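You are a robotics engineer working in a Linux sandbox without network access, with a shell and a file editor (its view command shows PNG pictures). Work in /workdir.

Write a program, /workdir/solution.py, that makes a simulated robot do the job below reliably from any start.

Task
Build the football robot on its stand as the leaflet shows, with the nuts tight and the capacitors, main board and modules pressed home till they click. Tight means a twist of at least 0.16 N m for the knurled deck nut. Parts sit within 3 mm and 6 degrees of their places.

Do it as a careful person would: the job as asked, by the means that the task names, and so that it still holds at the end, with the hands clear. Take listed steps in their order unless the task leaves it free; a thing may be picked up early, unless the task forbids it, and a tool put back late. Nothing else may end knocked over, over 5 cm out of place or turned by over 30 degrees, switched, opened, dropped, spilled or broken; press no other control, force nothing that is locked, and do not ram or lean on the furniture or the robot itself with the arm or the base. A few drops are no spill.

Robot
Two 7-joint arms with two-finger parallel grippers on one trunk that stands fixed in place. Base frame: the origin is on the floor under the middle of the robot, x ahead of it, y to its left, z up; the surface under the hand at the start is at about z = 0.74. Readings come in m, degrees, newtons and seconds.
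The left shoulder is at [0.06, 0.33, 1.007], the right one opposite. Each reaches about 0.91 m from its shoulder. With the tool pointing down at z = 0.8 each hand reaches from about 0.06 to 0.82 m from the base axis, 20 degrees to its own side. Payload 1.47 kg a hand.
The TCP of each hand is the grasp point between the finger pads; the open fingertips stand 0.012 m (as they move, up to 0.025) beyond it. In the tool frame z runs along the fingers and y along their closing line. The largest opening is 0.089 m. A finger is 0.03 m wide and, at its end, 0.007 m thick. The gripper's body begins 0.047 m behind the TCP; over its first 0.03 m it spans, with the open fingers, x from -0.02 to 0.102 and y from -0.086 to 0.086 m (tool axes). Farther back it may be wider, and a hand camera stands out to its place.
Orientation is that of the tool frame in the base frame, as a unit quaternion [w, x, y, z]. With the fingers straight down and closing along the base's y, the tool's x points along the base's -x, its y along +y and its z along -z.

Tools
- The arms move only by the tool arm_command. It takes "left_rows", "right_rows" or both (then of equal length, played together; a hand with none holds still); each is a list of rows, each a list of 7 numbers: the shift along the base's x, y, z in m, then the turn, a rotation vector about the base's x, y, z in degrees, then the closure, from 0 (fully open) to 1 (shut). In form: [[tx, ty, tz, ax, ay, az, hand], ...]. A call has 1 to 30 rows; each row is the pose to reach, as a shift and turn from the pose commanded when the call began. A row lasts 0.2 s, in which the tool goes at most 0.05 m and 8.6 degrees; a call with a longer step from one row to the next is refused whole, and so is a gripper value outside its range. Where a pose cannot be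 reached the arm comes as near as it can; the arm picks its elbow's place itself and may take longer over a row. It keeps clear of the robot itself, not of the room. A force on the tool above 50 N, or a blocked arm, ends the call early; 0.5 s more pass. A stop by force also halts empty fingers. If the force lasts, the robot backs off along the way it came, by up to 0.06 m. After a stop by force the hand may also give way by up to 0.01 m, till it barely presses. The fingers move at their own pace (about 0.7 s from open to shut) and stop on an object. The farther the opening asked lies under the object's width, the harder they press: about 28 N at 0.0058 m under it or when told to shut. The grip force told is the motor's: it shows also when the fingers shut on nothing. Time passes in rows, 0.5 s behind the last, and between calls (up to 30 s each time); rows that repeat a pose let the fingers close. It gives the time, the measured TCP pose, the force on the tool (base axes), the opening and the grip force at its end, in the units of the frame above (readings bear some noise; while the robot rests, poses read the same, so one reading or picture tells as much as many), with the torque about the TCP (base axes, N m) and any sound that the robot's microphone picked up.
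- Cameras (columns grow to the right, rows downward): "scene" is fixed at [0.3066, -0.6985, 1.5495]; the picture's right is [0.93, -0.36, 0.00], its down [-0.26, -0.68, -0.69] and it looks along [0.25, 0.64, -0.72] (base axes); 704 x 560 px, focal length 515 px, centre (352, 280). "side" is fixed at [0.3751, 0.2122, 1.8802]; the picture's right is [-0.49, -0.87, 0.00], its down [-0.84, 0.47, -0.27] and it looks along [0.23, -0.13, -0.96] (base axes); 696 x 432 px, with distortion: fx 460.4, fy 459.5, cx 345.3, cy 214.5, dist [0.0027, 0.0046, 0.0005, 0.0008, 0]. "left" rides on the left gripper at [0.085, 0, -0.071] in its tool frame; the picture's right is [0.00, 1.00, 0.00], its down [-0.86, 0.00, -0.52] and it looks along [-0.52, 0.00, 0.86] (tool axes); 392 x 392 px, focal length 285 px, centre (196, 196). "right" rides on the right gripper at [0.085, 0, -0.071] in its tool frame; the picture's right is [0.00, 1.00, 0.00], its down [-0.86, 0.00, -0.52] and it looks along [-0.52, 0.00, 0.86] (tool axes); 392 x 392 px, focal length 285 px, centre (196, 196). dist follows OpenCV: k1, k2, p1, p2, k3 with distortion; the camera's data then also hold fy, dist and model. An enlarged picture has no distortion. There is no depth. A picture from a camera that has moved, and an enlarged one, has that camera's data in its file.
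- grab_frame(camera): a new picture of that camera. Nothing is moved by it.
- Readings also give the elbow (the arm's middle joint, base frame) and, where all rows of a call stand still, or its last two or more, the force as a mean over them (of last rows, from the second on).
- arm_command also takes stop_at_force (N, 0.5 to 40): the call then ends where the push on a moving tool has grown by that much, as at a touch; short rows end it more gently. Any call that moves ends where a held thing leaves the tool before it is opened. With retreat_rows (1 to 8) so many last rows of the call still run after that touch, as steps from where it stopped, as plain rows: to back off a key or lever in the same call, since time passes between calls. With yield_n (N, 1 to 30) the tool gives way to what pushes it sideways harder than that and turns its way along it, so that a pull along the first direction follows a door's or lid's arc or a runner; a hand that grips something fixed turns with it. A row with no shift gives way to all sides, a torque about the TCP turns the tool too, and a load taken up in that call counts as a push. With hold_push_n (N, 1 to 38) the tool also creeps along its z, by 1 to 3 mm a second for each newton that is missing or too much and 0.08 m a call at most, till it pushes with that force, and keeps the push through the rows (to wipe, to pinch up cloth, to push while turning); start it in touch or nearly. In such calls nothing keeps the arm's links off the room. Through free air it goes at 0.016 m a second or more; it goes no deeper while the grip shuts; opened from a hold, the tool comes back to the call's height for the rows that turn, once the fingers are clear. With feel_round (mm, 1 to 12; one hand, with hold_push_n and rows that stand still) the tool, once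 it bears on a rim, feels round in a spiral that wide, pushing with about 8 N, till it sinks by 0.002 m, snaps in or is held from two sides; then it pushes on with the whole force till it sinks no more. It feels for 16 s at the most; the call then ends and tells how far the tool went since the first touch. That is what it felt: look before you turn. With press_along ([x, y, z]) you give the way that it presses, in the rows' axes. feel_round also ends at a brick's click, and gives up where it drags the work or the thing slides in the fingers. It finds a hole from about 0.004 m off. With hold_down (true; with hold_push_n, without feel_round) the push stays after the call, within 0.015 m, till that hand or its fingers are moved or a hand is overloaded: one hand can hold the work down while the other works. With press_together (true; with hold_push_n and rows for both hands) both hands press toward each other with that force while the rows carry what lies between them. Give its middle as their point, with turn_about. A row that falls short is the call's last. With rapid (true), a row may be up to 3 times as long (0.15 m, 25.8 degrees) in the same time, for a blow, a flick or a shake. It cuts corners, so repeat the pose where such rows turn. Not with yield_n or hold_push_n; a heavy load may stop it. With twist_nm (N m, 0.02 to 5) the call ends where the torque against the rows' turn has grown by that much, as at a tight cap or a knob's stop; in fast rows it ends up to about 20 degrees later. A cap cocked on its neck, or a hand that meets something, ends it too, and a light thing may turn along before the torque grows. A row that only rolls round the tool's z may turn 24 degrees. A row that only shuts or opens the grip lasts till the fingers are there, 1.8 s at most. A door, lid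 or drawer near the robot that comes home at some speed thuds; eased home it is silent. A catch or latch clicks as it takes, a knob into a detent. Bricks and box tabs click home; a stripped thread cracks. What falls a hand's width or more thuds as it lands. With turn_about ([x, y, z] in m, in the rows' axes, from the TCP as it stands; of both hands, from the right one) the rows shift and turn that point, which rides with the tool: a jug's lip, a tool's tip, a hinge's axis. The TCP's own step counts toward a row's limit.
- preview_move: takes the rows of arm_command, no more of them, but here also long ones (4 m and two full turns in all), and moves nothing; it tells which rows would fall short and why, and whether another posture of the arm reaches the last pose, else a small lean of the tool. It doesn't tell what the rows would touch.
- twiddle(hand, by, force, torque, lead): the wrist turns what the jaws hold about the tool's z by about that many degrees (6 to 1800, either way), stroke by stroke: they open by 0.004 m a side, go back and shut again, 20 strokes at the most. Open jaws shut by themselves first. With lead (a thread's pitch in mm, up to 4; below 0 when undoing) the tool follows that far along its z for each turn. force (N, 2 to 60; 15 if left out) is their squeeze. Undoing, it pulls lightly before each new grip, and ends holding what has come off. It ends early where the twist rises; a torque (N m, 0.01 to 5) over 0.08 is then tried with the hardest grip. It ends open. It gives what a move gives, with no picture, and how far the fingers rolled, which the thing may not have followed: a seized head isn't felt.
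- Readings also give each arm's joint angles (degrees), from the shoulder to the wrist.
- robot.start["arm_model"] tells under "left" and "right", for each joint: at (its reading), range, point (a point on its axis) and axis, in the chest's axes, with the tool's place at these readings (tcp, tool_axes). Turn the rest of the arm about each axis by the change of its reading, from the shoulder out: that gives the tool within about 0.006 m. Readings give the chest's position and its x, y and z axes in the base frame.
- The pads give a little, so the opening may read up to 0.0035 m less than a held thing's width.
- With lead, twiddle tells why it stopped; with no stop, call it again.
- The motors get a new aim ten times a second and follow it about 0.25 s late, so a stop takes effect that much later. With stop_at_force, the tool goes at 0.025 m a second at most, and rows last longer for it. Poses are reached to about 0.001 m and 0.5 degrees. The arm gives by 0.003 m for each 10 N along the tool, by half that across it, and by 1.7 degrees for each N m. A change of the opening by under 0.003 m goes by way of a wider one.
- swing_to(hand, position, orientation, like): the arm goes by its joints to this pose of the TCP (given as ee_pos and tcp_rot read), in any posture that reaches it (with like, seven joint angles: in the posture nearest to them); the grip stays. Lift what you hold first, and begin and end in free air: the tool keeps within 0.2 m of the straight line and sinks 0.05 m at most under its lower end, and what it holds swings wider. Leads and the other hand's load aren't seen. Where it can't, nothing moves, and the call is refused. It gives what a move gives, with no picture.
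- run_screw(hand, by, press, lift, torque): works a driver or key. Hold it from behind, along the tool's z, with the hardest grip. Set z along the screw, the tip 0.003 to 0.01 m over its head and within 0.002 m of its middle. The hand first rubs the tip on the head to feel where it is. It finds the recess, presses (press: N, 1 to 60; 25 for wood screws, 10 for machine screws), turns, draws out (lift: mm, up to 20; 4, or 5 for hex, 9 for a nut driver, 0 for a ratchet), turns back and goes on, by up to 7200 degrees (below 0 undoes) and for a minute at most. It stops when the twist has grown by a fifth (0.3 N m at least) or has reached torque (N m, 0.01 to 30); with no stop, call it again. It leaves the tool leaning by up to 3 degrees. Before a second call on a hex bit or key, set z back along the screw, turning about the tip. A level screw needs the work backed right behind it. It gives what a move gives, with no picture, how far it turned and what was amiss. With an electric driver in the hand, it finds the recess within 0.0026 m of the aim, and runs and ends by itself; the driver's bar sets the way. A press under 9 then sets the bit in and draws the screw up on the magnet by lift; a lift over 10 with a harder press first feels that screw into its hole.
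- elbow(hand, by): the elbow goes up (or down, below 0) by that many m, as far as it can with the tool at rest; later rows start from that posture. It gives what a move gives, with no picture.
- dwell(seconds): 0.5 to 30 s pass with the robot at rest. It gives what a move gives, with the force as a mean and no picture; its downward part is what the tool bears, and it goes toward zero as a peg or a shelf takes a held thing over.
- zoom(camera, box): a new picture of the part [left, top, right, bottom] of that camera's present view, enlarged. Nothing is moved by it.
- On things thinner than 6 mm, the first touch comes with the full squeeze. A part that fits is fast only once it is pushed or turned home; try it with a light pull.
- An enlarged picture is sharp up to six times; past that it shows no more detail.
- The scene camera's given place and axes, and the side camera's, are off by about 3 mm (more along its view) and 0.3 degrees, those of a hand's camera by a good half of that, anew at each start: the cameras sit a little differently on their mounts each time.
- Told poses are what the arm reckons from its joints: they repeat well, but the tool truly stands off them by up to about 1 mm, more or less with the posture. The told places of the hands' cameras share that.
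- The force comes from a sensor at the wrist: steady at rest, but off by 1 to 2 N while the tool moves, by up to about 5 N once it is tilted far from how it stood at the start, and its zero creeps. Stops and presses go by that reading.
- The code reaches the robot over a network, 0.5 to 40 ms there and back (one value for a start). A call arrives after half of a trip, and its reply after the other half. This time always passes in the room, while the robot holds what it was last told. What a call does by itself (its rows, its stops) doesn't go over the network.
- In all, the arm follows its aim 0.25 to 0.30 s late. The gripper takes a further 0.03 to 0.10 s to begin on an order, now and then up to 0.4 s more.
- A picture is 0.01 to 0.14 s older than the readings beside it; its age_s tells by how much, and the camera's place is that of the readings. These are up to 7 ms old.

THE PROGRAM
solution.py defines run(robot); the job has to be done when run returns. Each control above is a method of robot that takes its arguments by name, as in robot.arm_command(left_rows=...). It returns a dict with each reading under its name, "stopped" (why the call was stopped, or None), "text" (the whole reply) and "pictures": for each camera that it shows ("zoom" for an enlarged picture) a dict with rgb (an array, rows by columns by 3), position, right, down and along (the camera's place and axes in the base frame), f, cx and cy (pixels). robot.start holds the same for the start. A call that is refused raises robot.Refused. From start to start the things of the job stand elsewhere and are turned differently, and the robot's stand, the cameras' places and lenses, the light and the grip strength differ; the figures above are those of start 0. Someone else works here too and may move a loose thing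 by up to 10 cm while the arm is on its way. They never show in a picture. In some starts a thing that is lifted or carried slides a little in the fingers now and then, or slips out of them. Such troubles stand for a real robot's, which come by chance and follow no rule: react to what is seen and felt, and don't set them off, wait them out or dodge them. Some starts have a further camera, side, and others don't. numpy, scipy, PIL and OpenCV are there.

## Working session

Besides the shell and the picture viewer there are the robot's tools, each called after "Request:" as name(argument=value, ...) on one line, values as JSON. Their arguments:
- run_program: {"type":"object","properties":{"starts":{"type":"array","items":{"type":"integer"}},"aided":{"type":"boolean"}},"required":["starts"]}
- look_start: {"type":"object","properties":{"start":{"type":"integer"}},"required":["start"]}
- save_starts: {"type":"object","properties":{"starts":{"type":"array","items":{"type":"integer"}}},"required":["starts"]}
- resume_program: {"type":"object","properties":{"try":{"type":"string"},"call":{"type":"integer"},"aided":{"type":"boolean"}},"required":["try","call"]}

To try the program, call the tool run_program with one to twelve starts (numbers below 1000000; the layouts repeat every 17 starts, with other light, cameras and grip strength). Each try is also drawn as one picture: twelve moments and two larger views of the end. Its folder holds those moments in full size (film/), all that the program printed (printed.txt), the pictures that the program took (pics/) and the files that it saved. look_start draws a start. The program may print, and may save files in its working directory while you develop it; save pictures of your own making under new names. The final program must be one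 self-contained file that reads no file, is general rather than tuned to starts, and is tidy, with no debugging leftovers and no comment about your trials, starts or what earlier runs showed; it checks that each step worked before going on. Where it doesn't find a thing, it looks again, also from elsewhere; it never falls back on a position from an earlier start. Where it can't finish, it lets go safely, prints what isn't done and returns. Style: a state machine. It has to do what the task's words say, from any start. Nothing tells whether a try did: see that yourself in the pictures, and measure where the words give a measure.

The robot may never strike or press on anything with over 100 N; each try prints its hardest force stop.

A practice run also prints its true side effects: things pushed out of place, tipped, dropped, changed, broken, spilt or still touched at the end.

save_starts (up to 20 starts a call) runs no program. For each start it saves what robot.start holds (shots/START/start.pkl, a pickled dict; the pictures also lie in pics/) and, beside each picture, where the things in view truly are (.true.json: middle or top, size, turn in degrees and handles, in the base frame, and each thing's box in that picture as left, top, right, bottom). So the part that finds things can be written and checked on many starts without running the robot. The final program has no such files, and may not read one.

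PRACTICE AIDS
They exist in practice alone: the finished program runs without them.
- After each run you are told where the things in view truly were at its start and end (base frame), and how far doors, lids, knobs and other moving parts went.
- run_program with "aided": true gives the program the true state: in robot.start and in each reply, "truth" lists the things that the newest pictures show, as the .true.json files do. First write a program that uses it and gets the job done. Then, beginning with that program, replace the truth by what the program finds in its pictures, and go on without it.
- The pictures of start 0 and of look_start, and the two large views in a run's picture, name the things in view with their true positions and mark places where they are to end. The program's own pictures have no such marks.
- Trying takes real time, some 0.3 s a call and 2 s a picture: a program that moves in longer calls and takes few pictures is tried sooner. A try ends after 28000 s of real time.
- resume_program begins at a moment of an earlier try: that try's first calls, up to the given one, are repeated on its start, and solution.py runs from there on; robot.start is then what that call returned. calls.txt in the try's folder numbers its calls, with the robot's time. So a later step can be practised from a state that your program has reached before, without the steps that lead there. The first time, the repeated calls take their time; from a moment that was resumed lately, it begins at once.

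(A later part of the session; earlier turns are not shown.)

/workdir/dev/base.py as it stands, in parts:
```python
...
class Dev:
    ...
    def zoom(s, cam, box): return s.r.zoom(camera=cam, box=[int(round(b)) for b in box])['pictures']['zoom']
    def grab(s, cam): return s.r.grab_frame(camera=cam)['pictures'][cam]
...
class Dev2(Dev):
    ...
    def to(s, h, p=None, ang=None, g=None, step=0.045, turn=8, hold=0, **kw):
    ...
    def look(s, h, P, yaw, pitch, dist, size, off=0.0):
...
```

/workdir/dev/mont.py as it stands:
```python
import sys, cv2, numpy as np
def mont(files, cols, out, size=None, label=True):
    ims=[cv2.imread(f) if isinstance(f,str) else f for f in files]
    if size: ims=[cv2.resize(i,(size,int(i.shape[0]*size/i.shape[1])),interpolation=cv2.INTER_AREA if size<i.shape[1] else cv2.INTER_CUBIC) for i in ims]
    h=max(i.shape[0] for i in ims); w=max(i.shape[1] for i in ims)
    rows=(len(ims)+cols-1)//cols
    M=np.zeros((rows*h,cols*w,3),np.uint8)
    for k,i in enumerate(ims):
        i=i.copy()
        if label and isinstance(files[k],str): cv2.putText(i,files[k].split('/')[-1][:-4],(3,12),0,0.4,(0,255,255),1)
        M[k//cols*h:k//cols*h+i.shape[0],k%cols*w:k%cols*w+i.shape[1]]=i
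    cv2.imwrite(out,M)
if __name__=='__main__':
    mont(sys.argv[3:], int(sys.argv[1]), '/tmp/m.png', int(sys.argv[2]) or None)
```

View /tmp/m1.png

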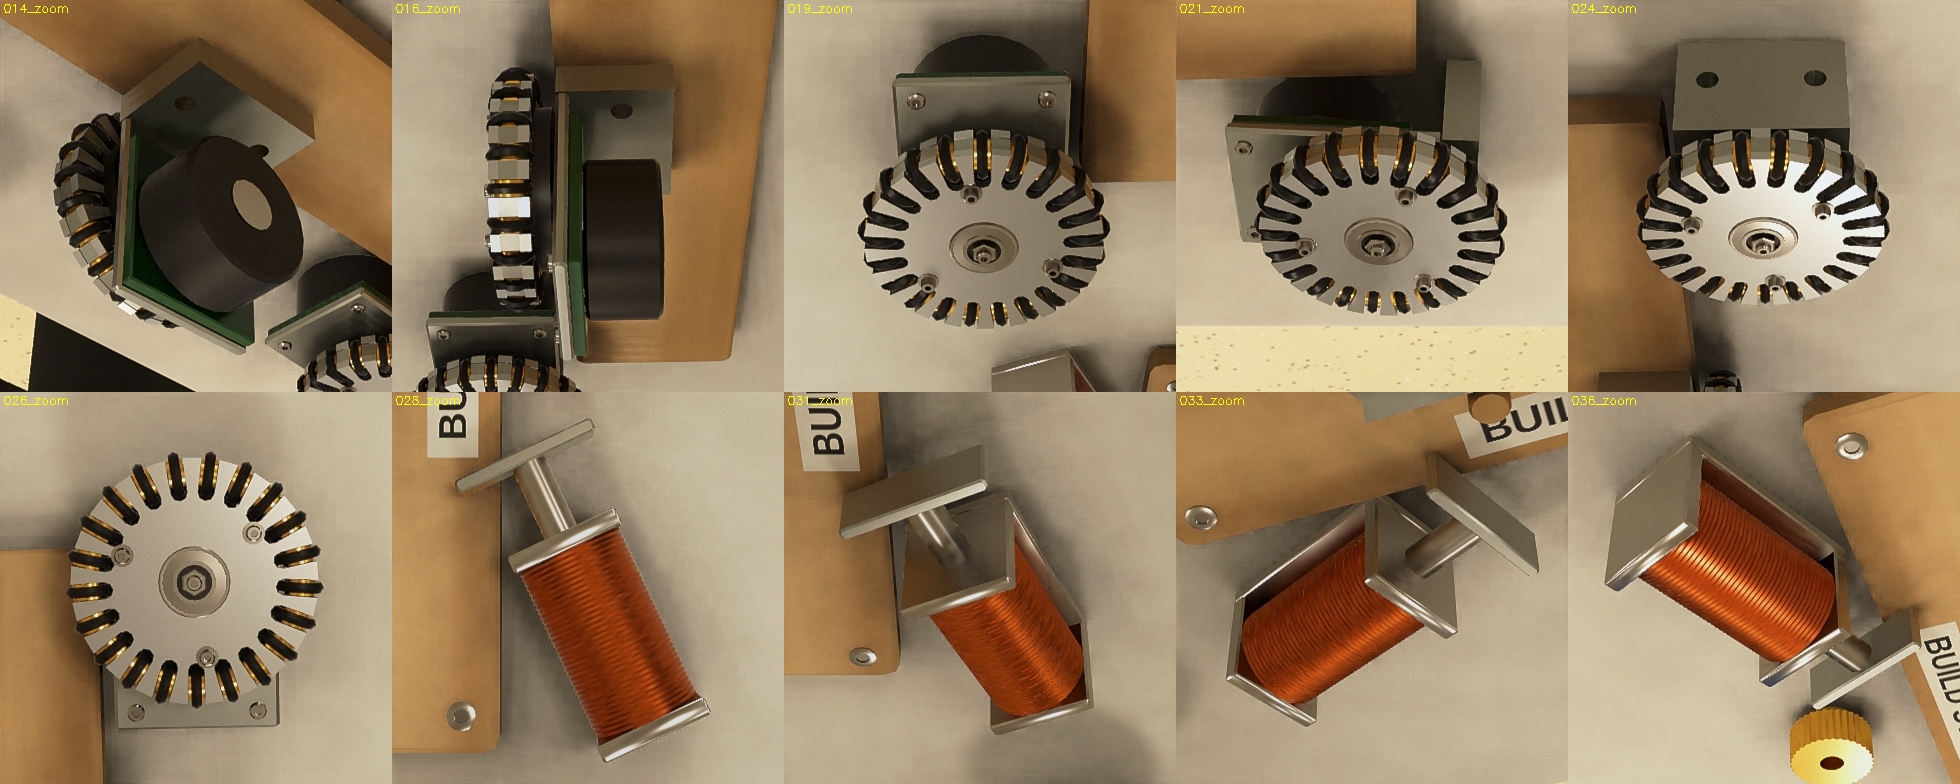

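View /tmp/m.png

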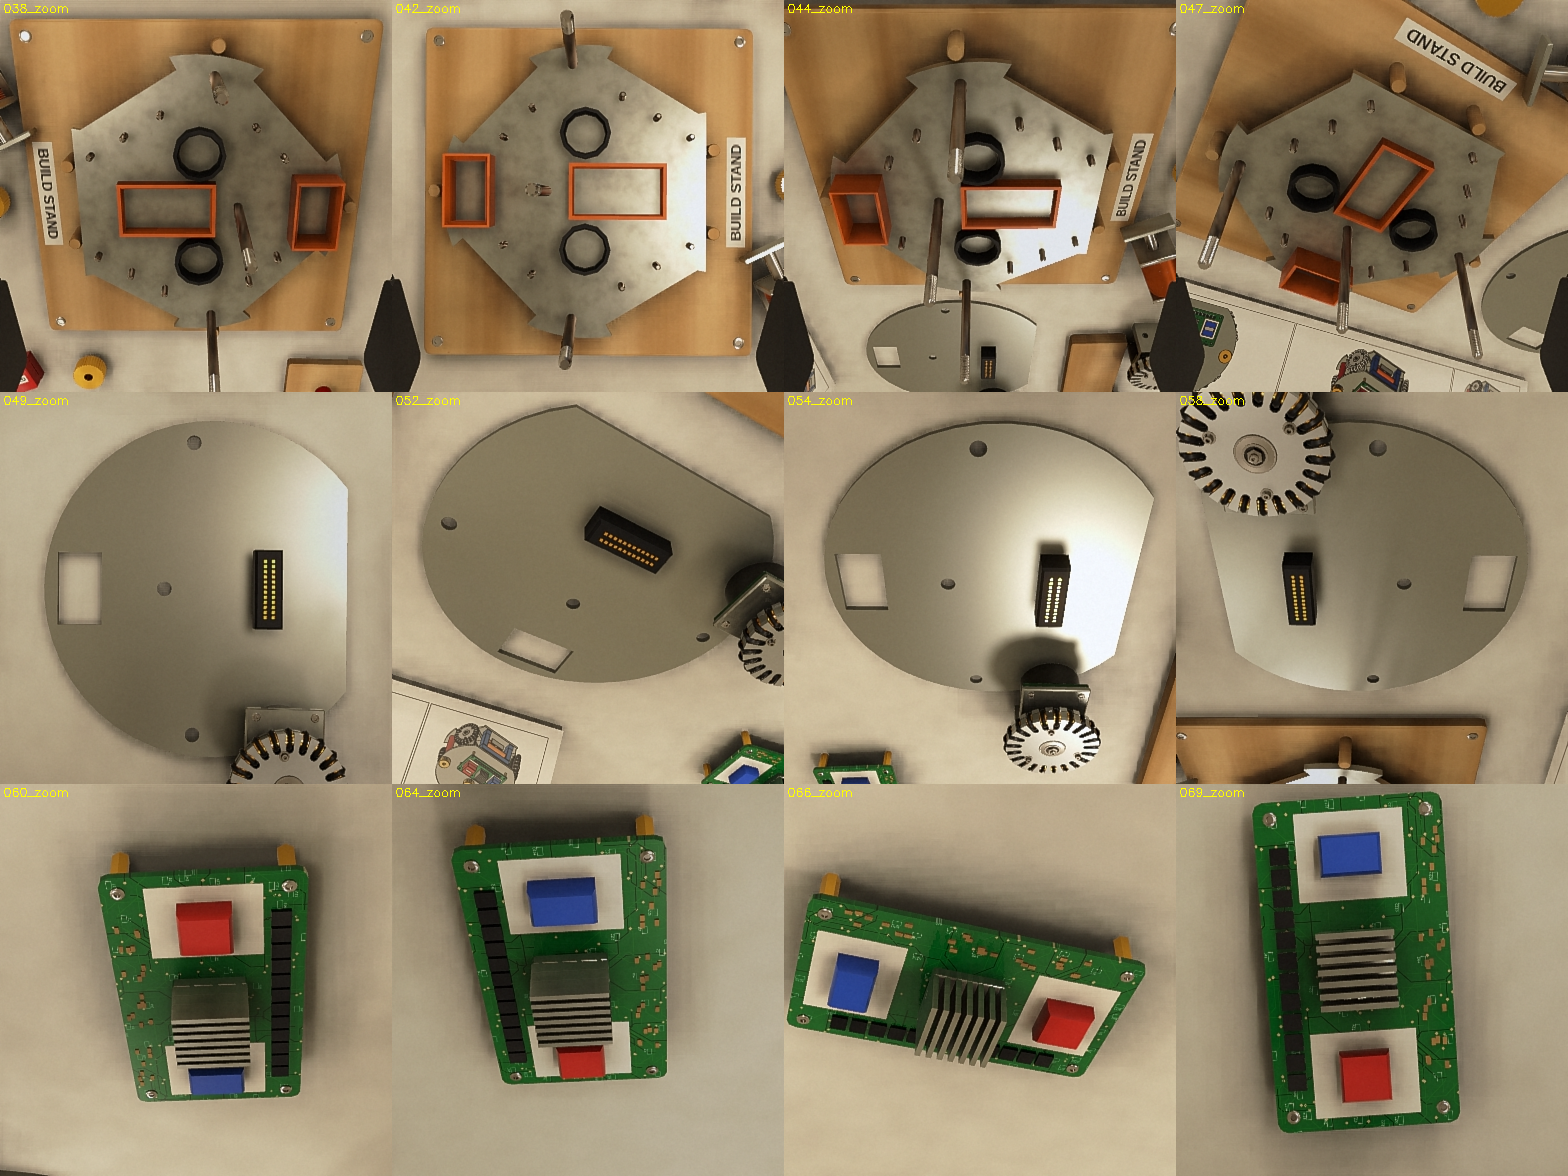

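```bash
cd /workdir; cat dev/base.py > solution.py; cat >> solution.py <<'EOF'
def run(robot):
    d = Dev2(robot)
    d.to('left', [0.3,0.5,1.1], (90,0))
    L='right'
    DR=[0.574,-0.406,0.767]; BA=[0.497,-0.157,0.795]; CA=[0.348,-0.198,0.765]; N=[0.546,-0.215,0.747]; RM=[0.407,-0.095,0.75]; BM=[0.437,-0.27,0.75]; SL=[0.629,-0.22,0.778]
    for y,p in ((-7,-15),(-97,-20),(-140,-15),(-277,-20),(-97,31)): d.look(L,DR,y,p,0.26,0.10)
    for y,p in ((-14,-20),(-104,-20),(-194,-15),(-284,-20),(-104,31)): d.look(L,BA,y,p,0.28,0.13)
    for y,p in ((-100,-15),(-100,31)): d.look(L,CA,y,p,0.26,0.07)
    for y,p in ((-60,-15),(-60,31)): d.look(L,N,y,p,0.25,0.05)
    d.look(L,SL,-30,-15,0.26,0.09)
    for y,p in ((-10,-15),(-270,-15),(-270,31)): d.look(L,RM,y,p,0.25,0.05)
    for y,p in ((-270,-15),(-100,-15),(-100,31)): d.look(L,BM,y,p,0.25,0.05)
    for dy in (-0.06,0.05):
        for dx in (-0.05,0.05):
            d.look(L,[0.535+dx,0.053+dy,0.76],-60,5,0.25,0.11)
    d.to(L,[0.58,0.03,1.07],(-25,-18))
    d.grab(L)
    d.to(L,[0.60,0.03,1.0],(-25,-25))
    d.grab(L)
    for j in range(3):
        for i in range(4):
            d.zoom('right', [i*92, 100+j*70, i*92+110, 100+j*70+110])
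EOF
```

```text
(no output)
```

Request:
run_program(starts=[13], aided=true)

```text
start 13: the program ran to its end; ended at 93 s after 71 calls; force stops 0; side effects: none; picture: runs/005_start13/film.png
truly, at the start (base frame, m): drive unit middle [0.522, 0.362, 0.76], turned -91.0 degrees; drive unit middle [0.379, 0.245, 0.759], turned 91.0 degrees; drive unit middle [0.407, 0.352, 0.776], turned -178.0 degrees; drive unit middle [0.335, 0.423, 0.759], turned 86.0 degrees; kicker solenoid middle [0.409, 0.116, 0.754], turned 25.0 degrees; dribbler head middle [0.574, -0.406, 0.767], turned -7.0 degrees; spacer sleeve middle [0.632, -0.11, 0.778], turned -92.0 degrees; spacer sleeve middle [0.631, -0.165, 0.778], turned -92.0 degrees; spacer sleeve middle [0.629, -0.22, 0.778], turned -92.0 degrees; deck plate middle [0.564, 0.272, 0.747], turned -91.0 degrees; battery pack middle [0.497, -0.157, 0.795], turned -104.0 degrees; kicker capacitor middle [0.761, -0.186, 0.765], turned 167.0 degrees; kicker capacitor middle [0.348, -0.198, 0.765], turned -120.0 degrees; knurled deck nut middle [0.403, 0.045, 0.747], turned -79.0 degrees; knurled deck nut middle [0.546, -0.215, 0.747], turned -31.0 degrees; knurled deck nut middle [0.456, -0.092, 0.747], turned 48.0 degrees
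truly, at the end (base frame, m): drive unit middle [0.522, 0.362, 0.76], turned -91.0 degrees; drive unit middle [0.379, 0.245, 0.759], turned 91.0 degrees; drive unit middle [0.407, 0.352, 0.776], turned -178.0 degrees; drive unit middle [0.335, 0.423, 0.759], turned 86.0 degrees; kicker solenoid middle [0.409, 0.116, 0.754], turned 25.0 degrees; dribbler head middle [0.574, -0.406, 0.767], turned -7.0 degrees; spacer sleeve middle [0.632, -0.11, 0.778], turned -92.0 degrees; spacer sleeve middle [0.631, -0.165, 0.778], turned -92.0 degrees; spacer sleeve middle [0.629, -0.22, 0.778], turned -92.0 degrees; deck plate middle [0.564, 0.272, 0.747], turned -91.0 degrees; battery pack middle [0.497, -0.157, 0.795], turned -104.0 degrees; kicker capacitor middle [0.761, -0.186, 0.765], turned 167.0 degrees; kicker capacitor middle [0.348, -0.198, 0.765], turned -120.0 degrees; knurled deck nut middle [0.403, 0.045, 0.747], turned -79.0 degrees; knurled deck nut middle [0.456, -0.092, 0.747], turned 48.0 degrees; main board middle [0.649, 0.48, 0.755], turned 94.0 degrees
```

```bash
cd /workdir; python3 dev/mont.py 5 0 $(ls runs/005_start13/pics/*zoom.png | sed -n 1,25p)
```

```text
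(no output)
```

View /tmp/m.png

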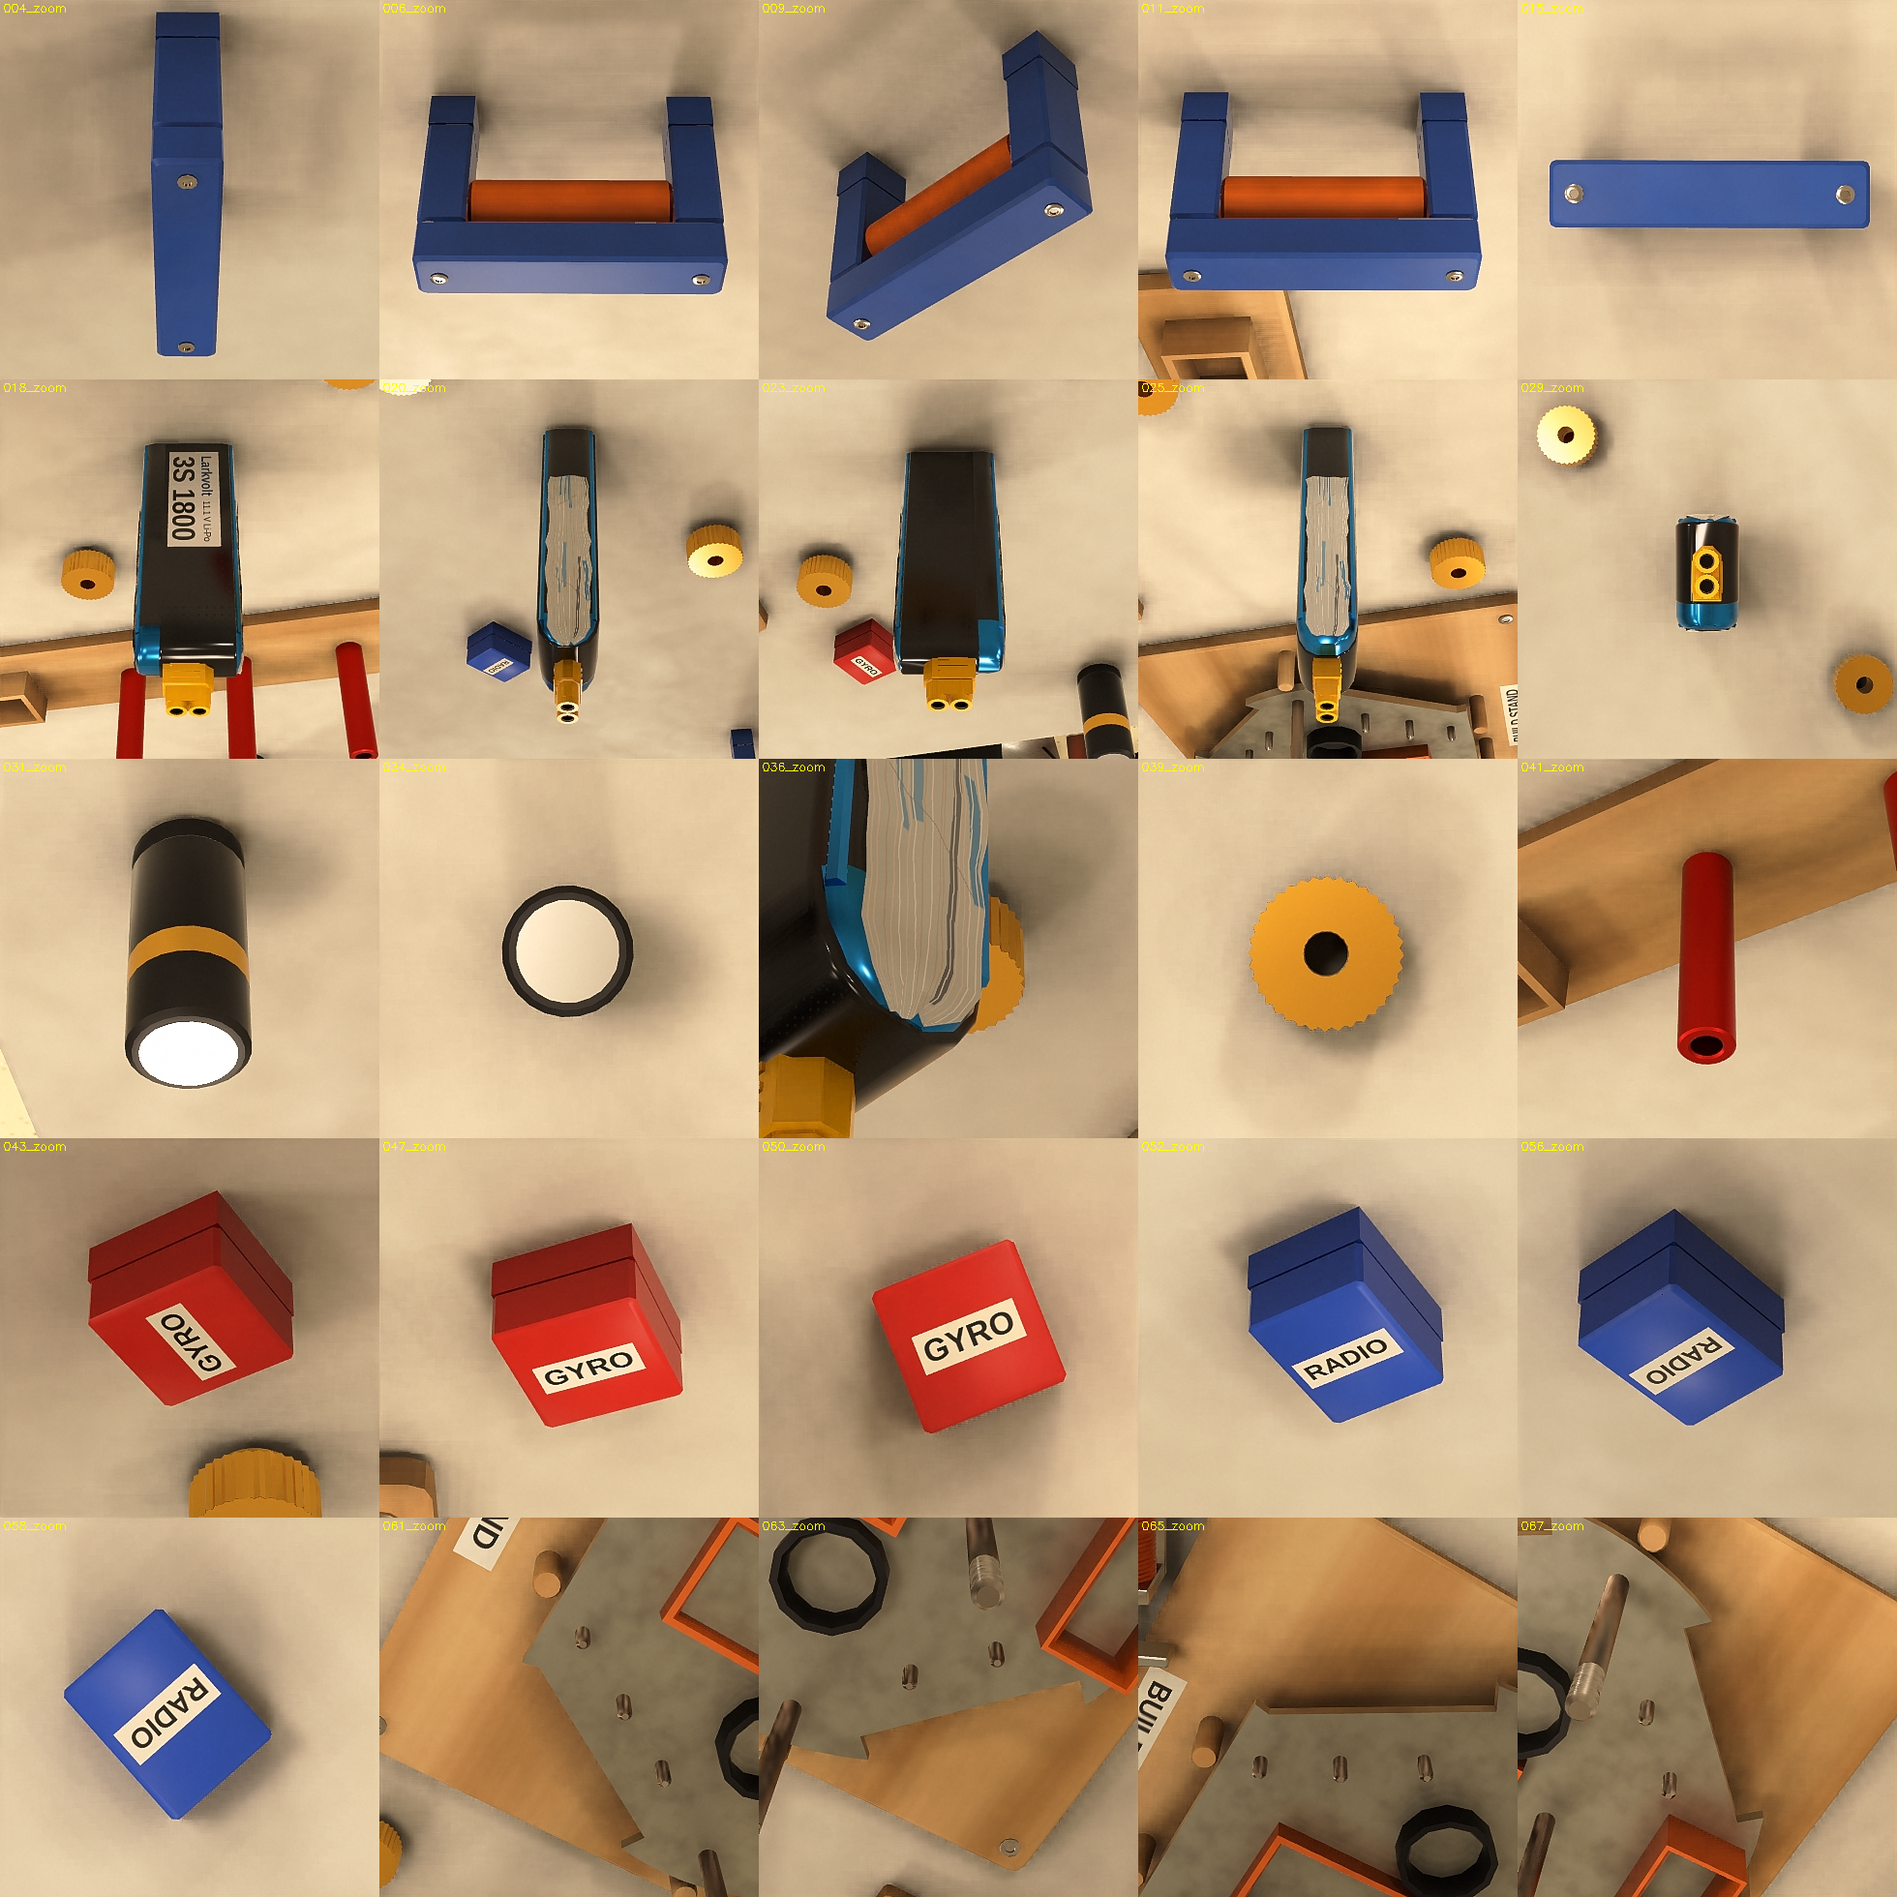

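```bash
cd /workdir; python3 - <<'EOF'
import sys,glob,json; sys.path.insert(0,'dev')
from base import *
fs=sorted(glob.glob('runs/005_start13/pics/*zoom.png'))[25:]
# stitch zooms into a common pinhole picture
c0=json.load(open(sorted(glob.glob('runs/005_start13/pics/*right.json'))[-1]))
S=392/110; M=np.zeros((int(392*S),int(392*S),3),np.uint8)
for f in fs:
    c=json.load(open(f[:-4]+'.json')); im=cv2.imread(f)
    k=c['f']/c0['f']; x=int(round(196*S-c['cx'])); y=int(round(196*S-c['cy']))
    M[y:y+392,x:x+392]=im[:M.shape[0]-y,:M.shape[1]-x]
cv2.imwrite('/tmp/m.png',M[350:1250][::-1,::-1])
EOF
```

```text
(no output)
```

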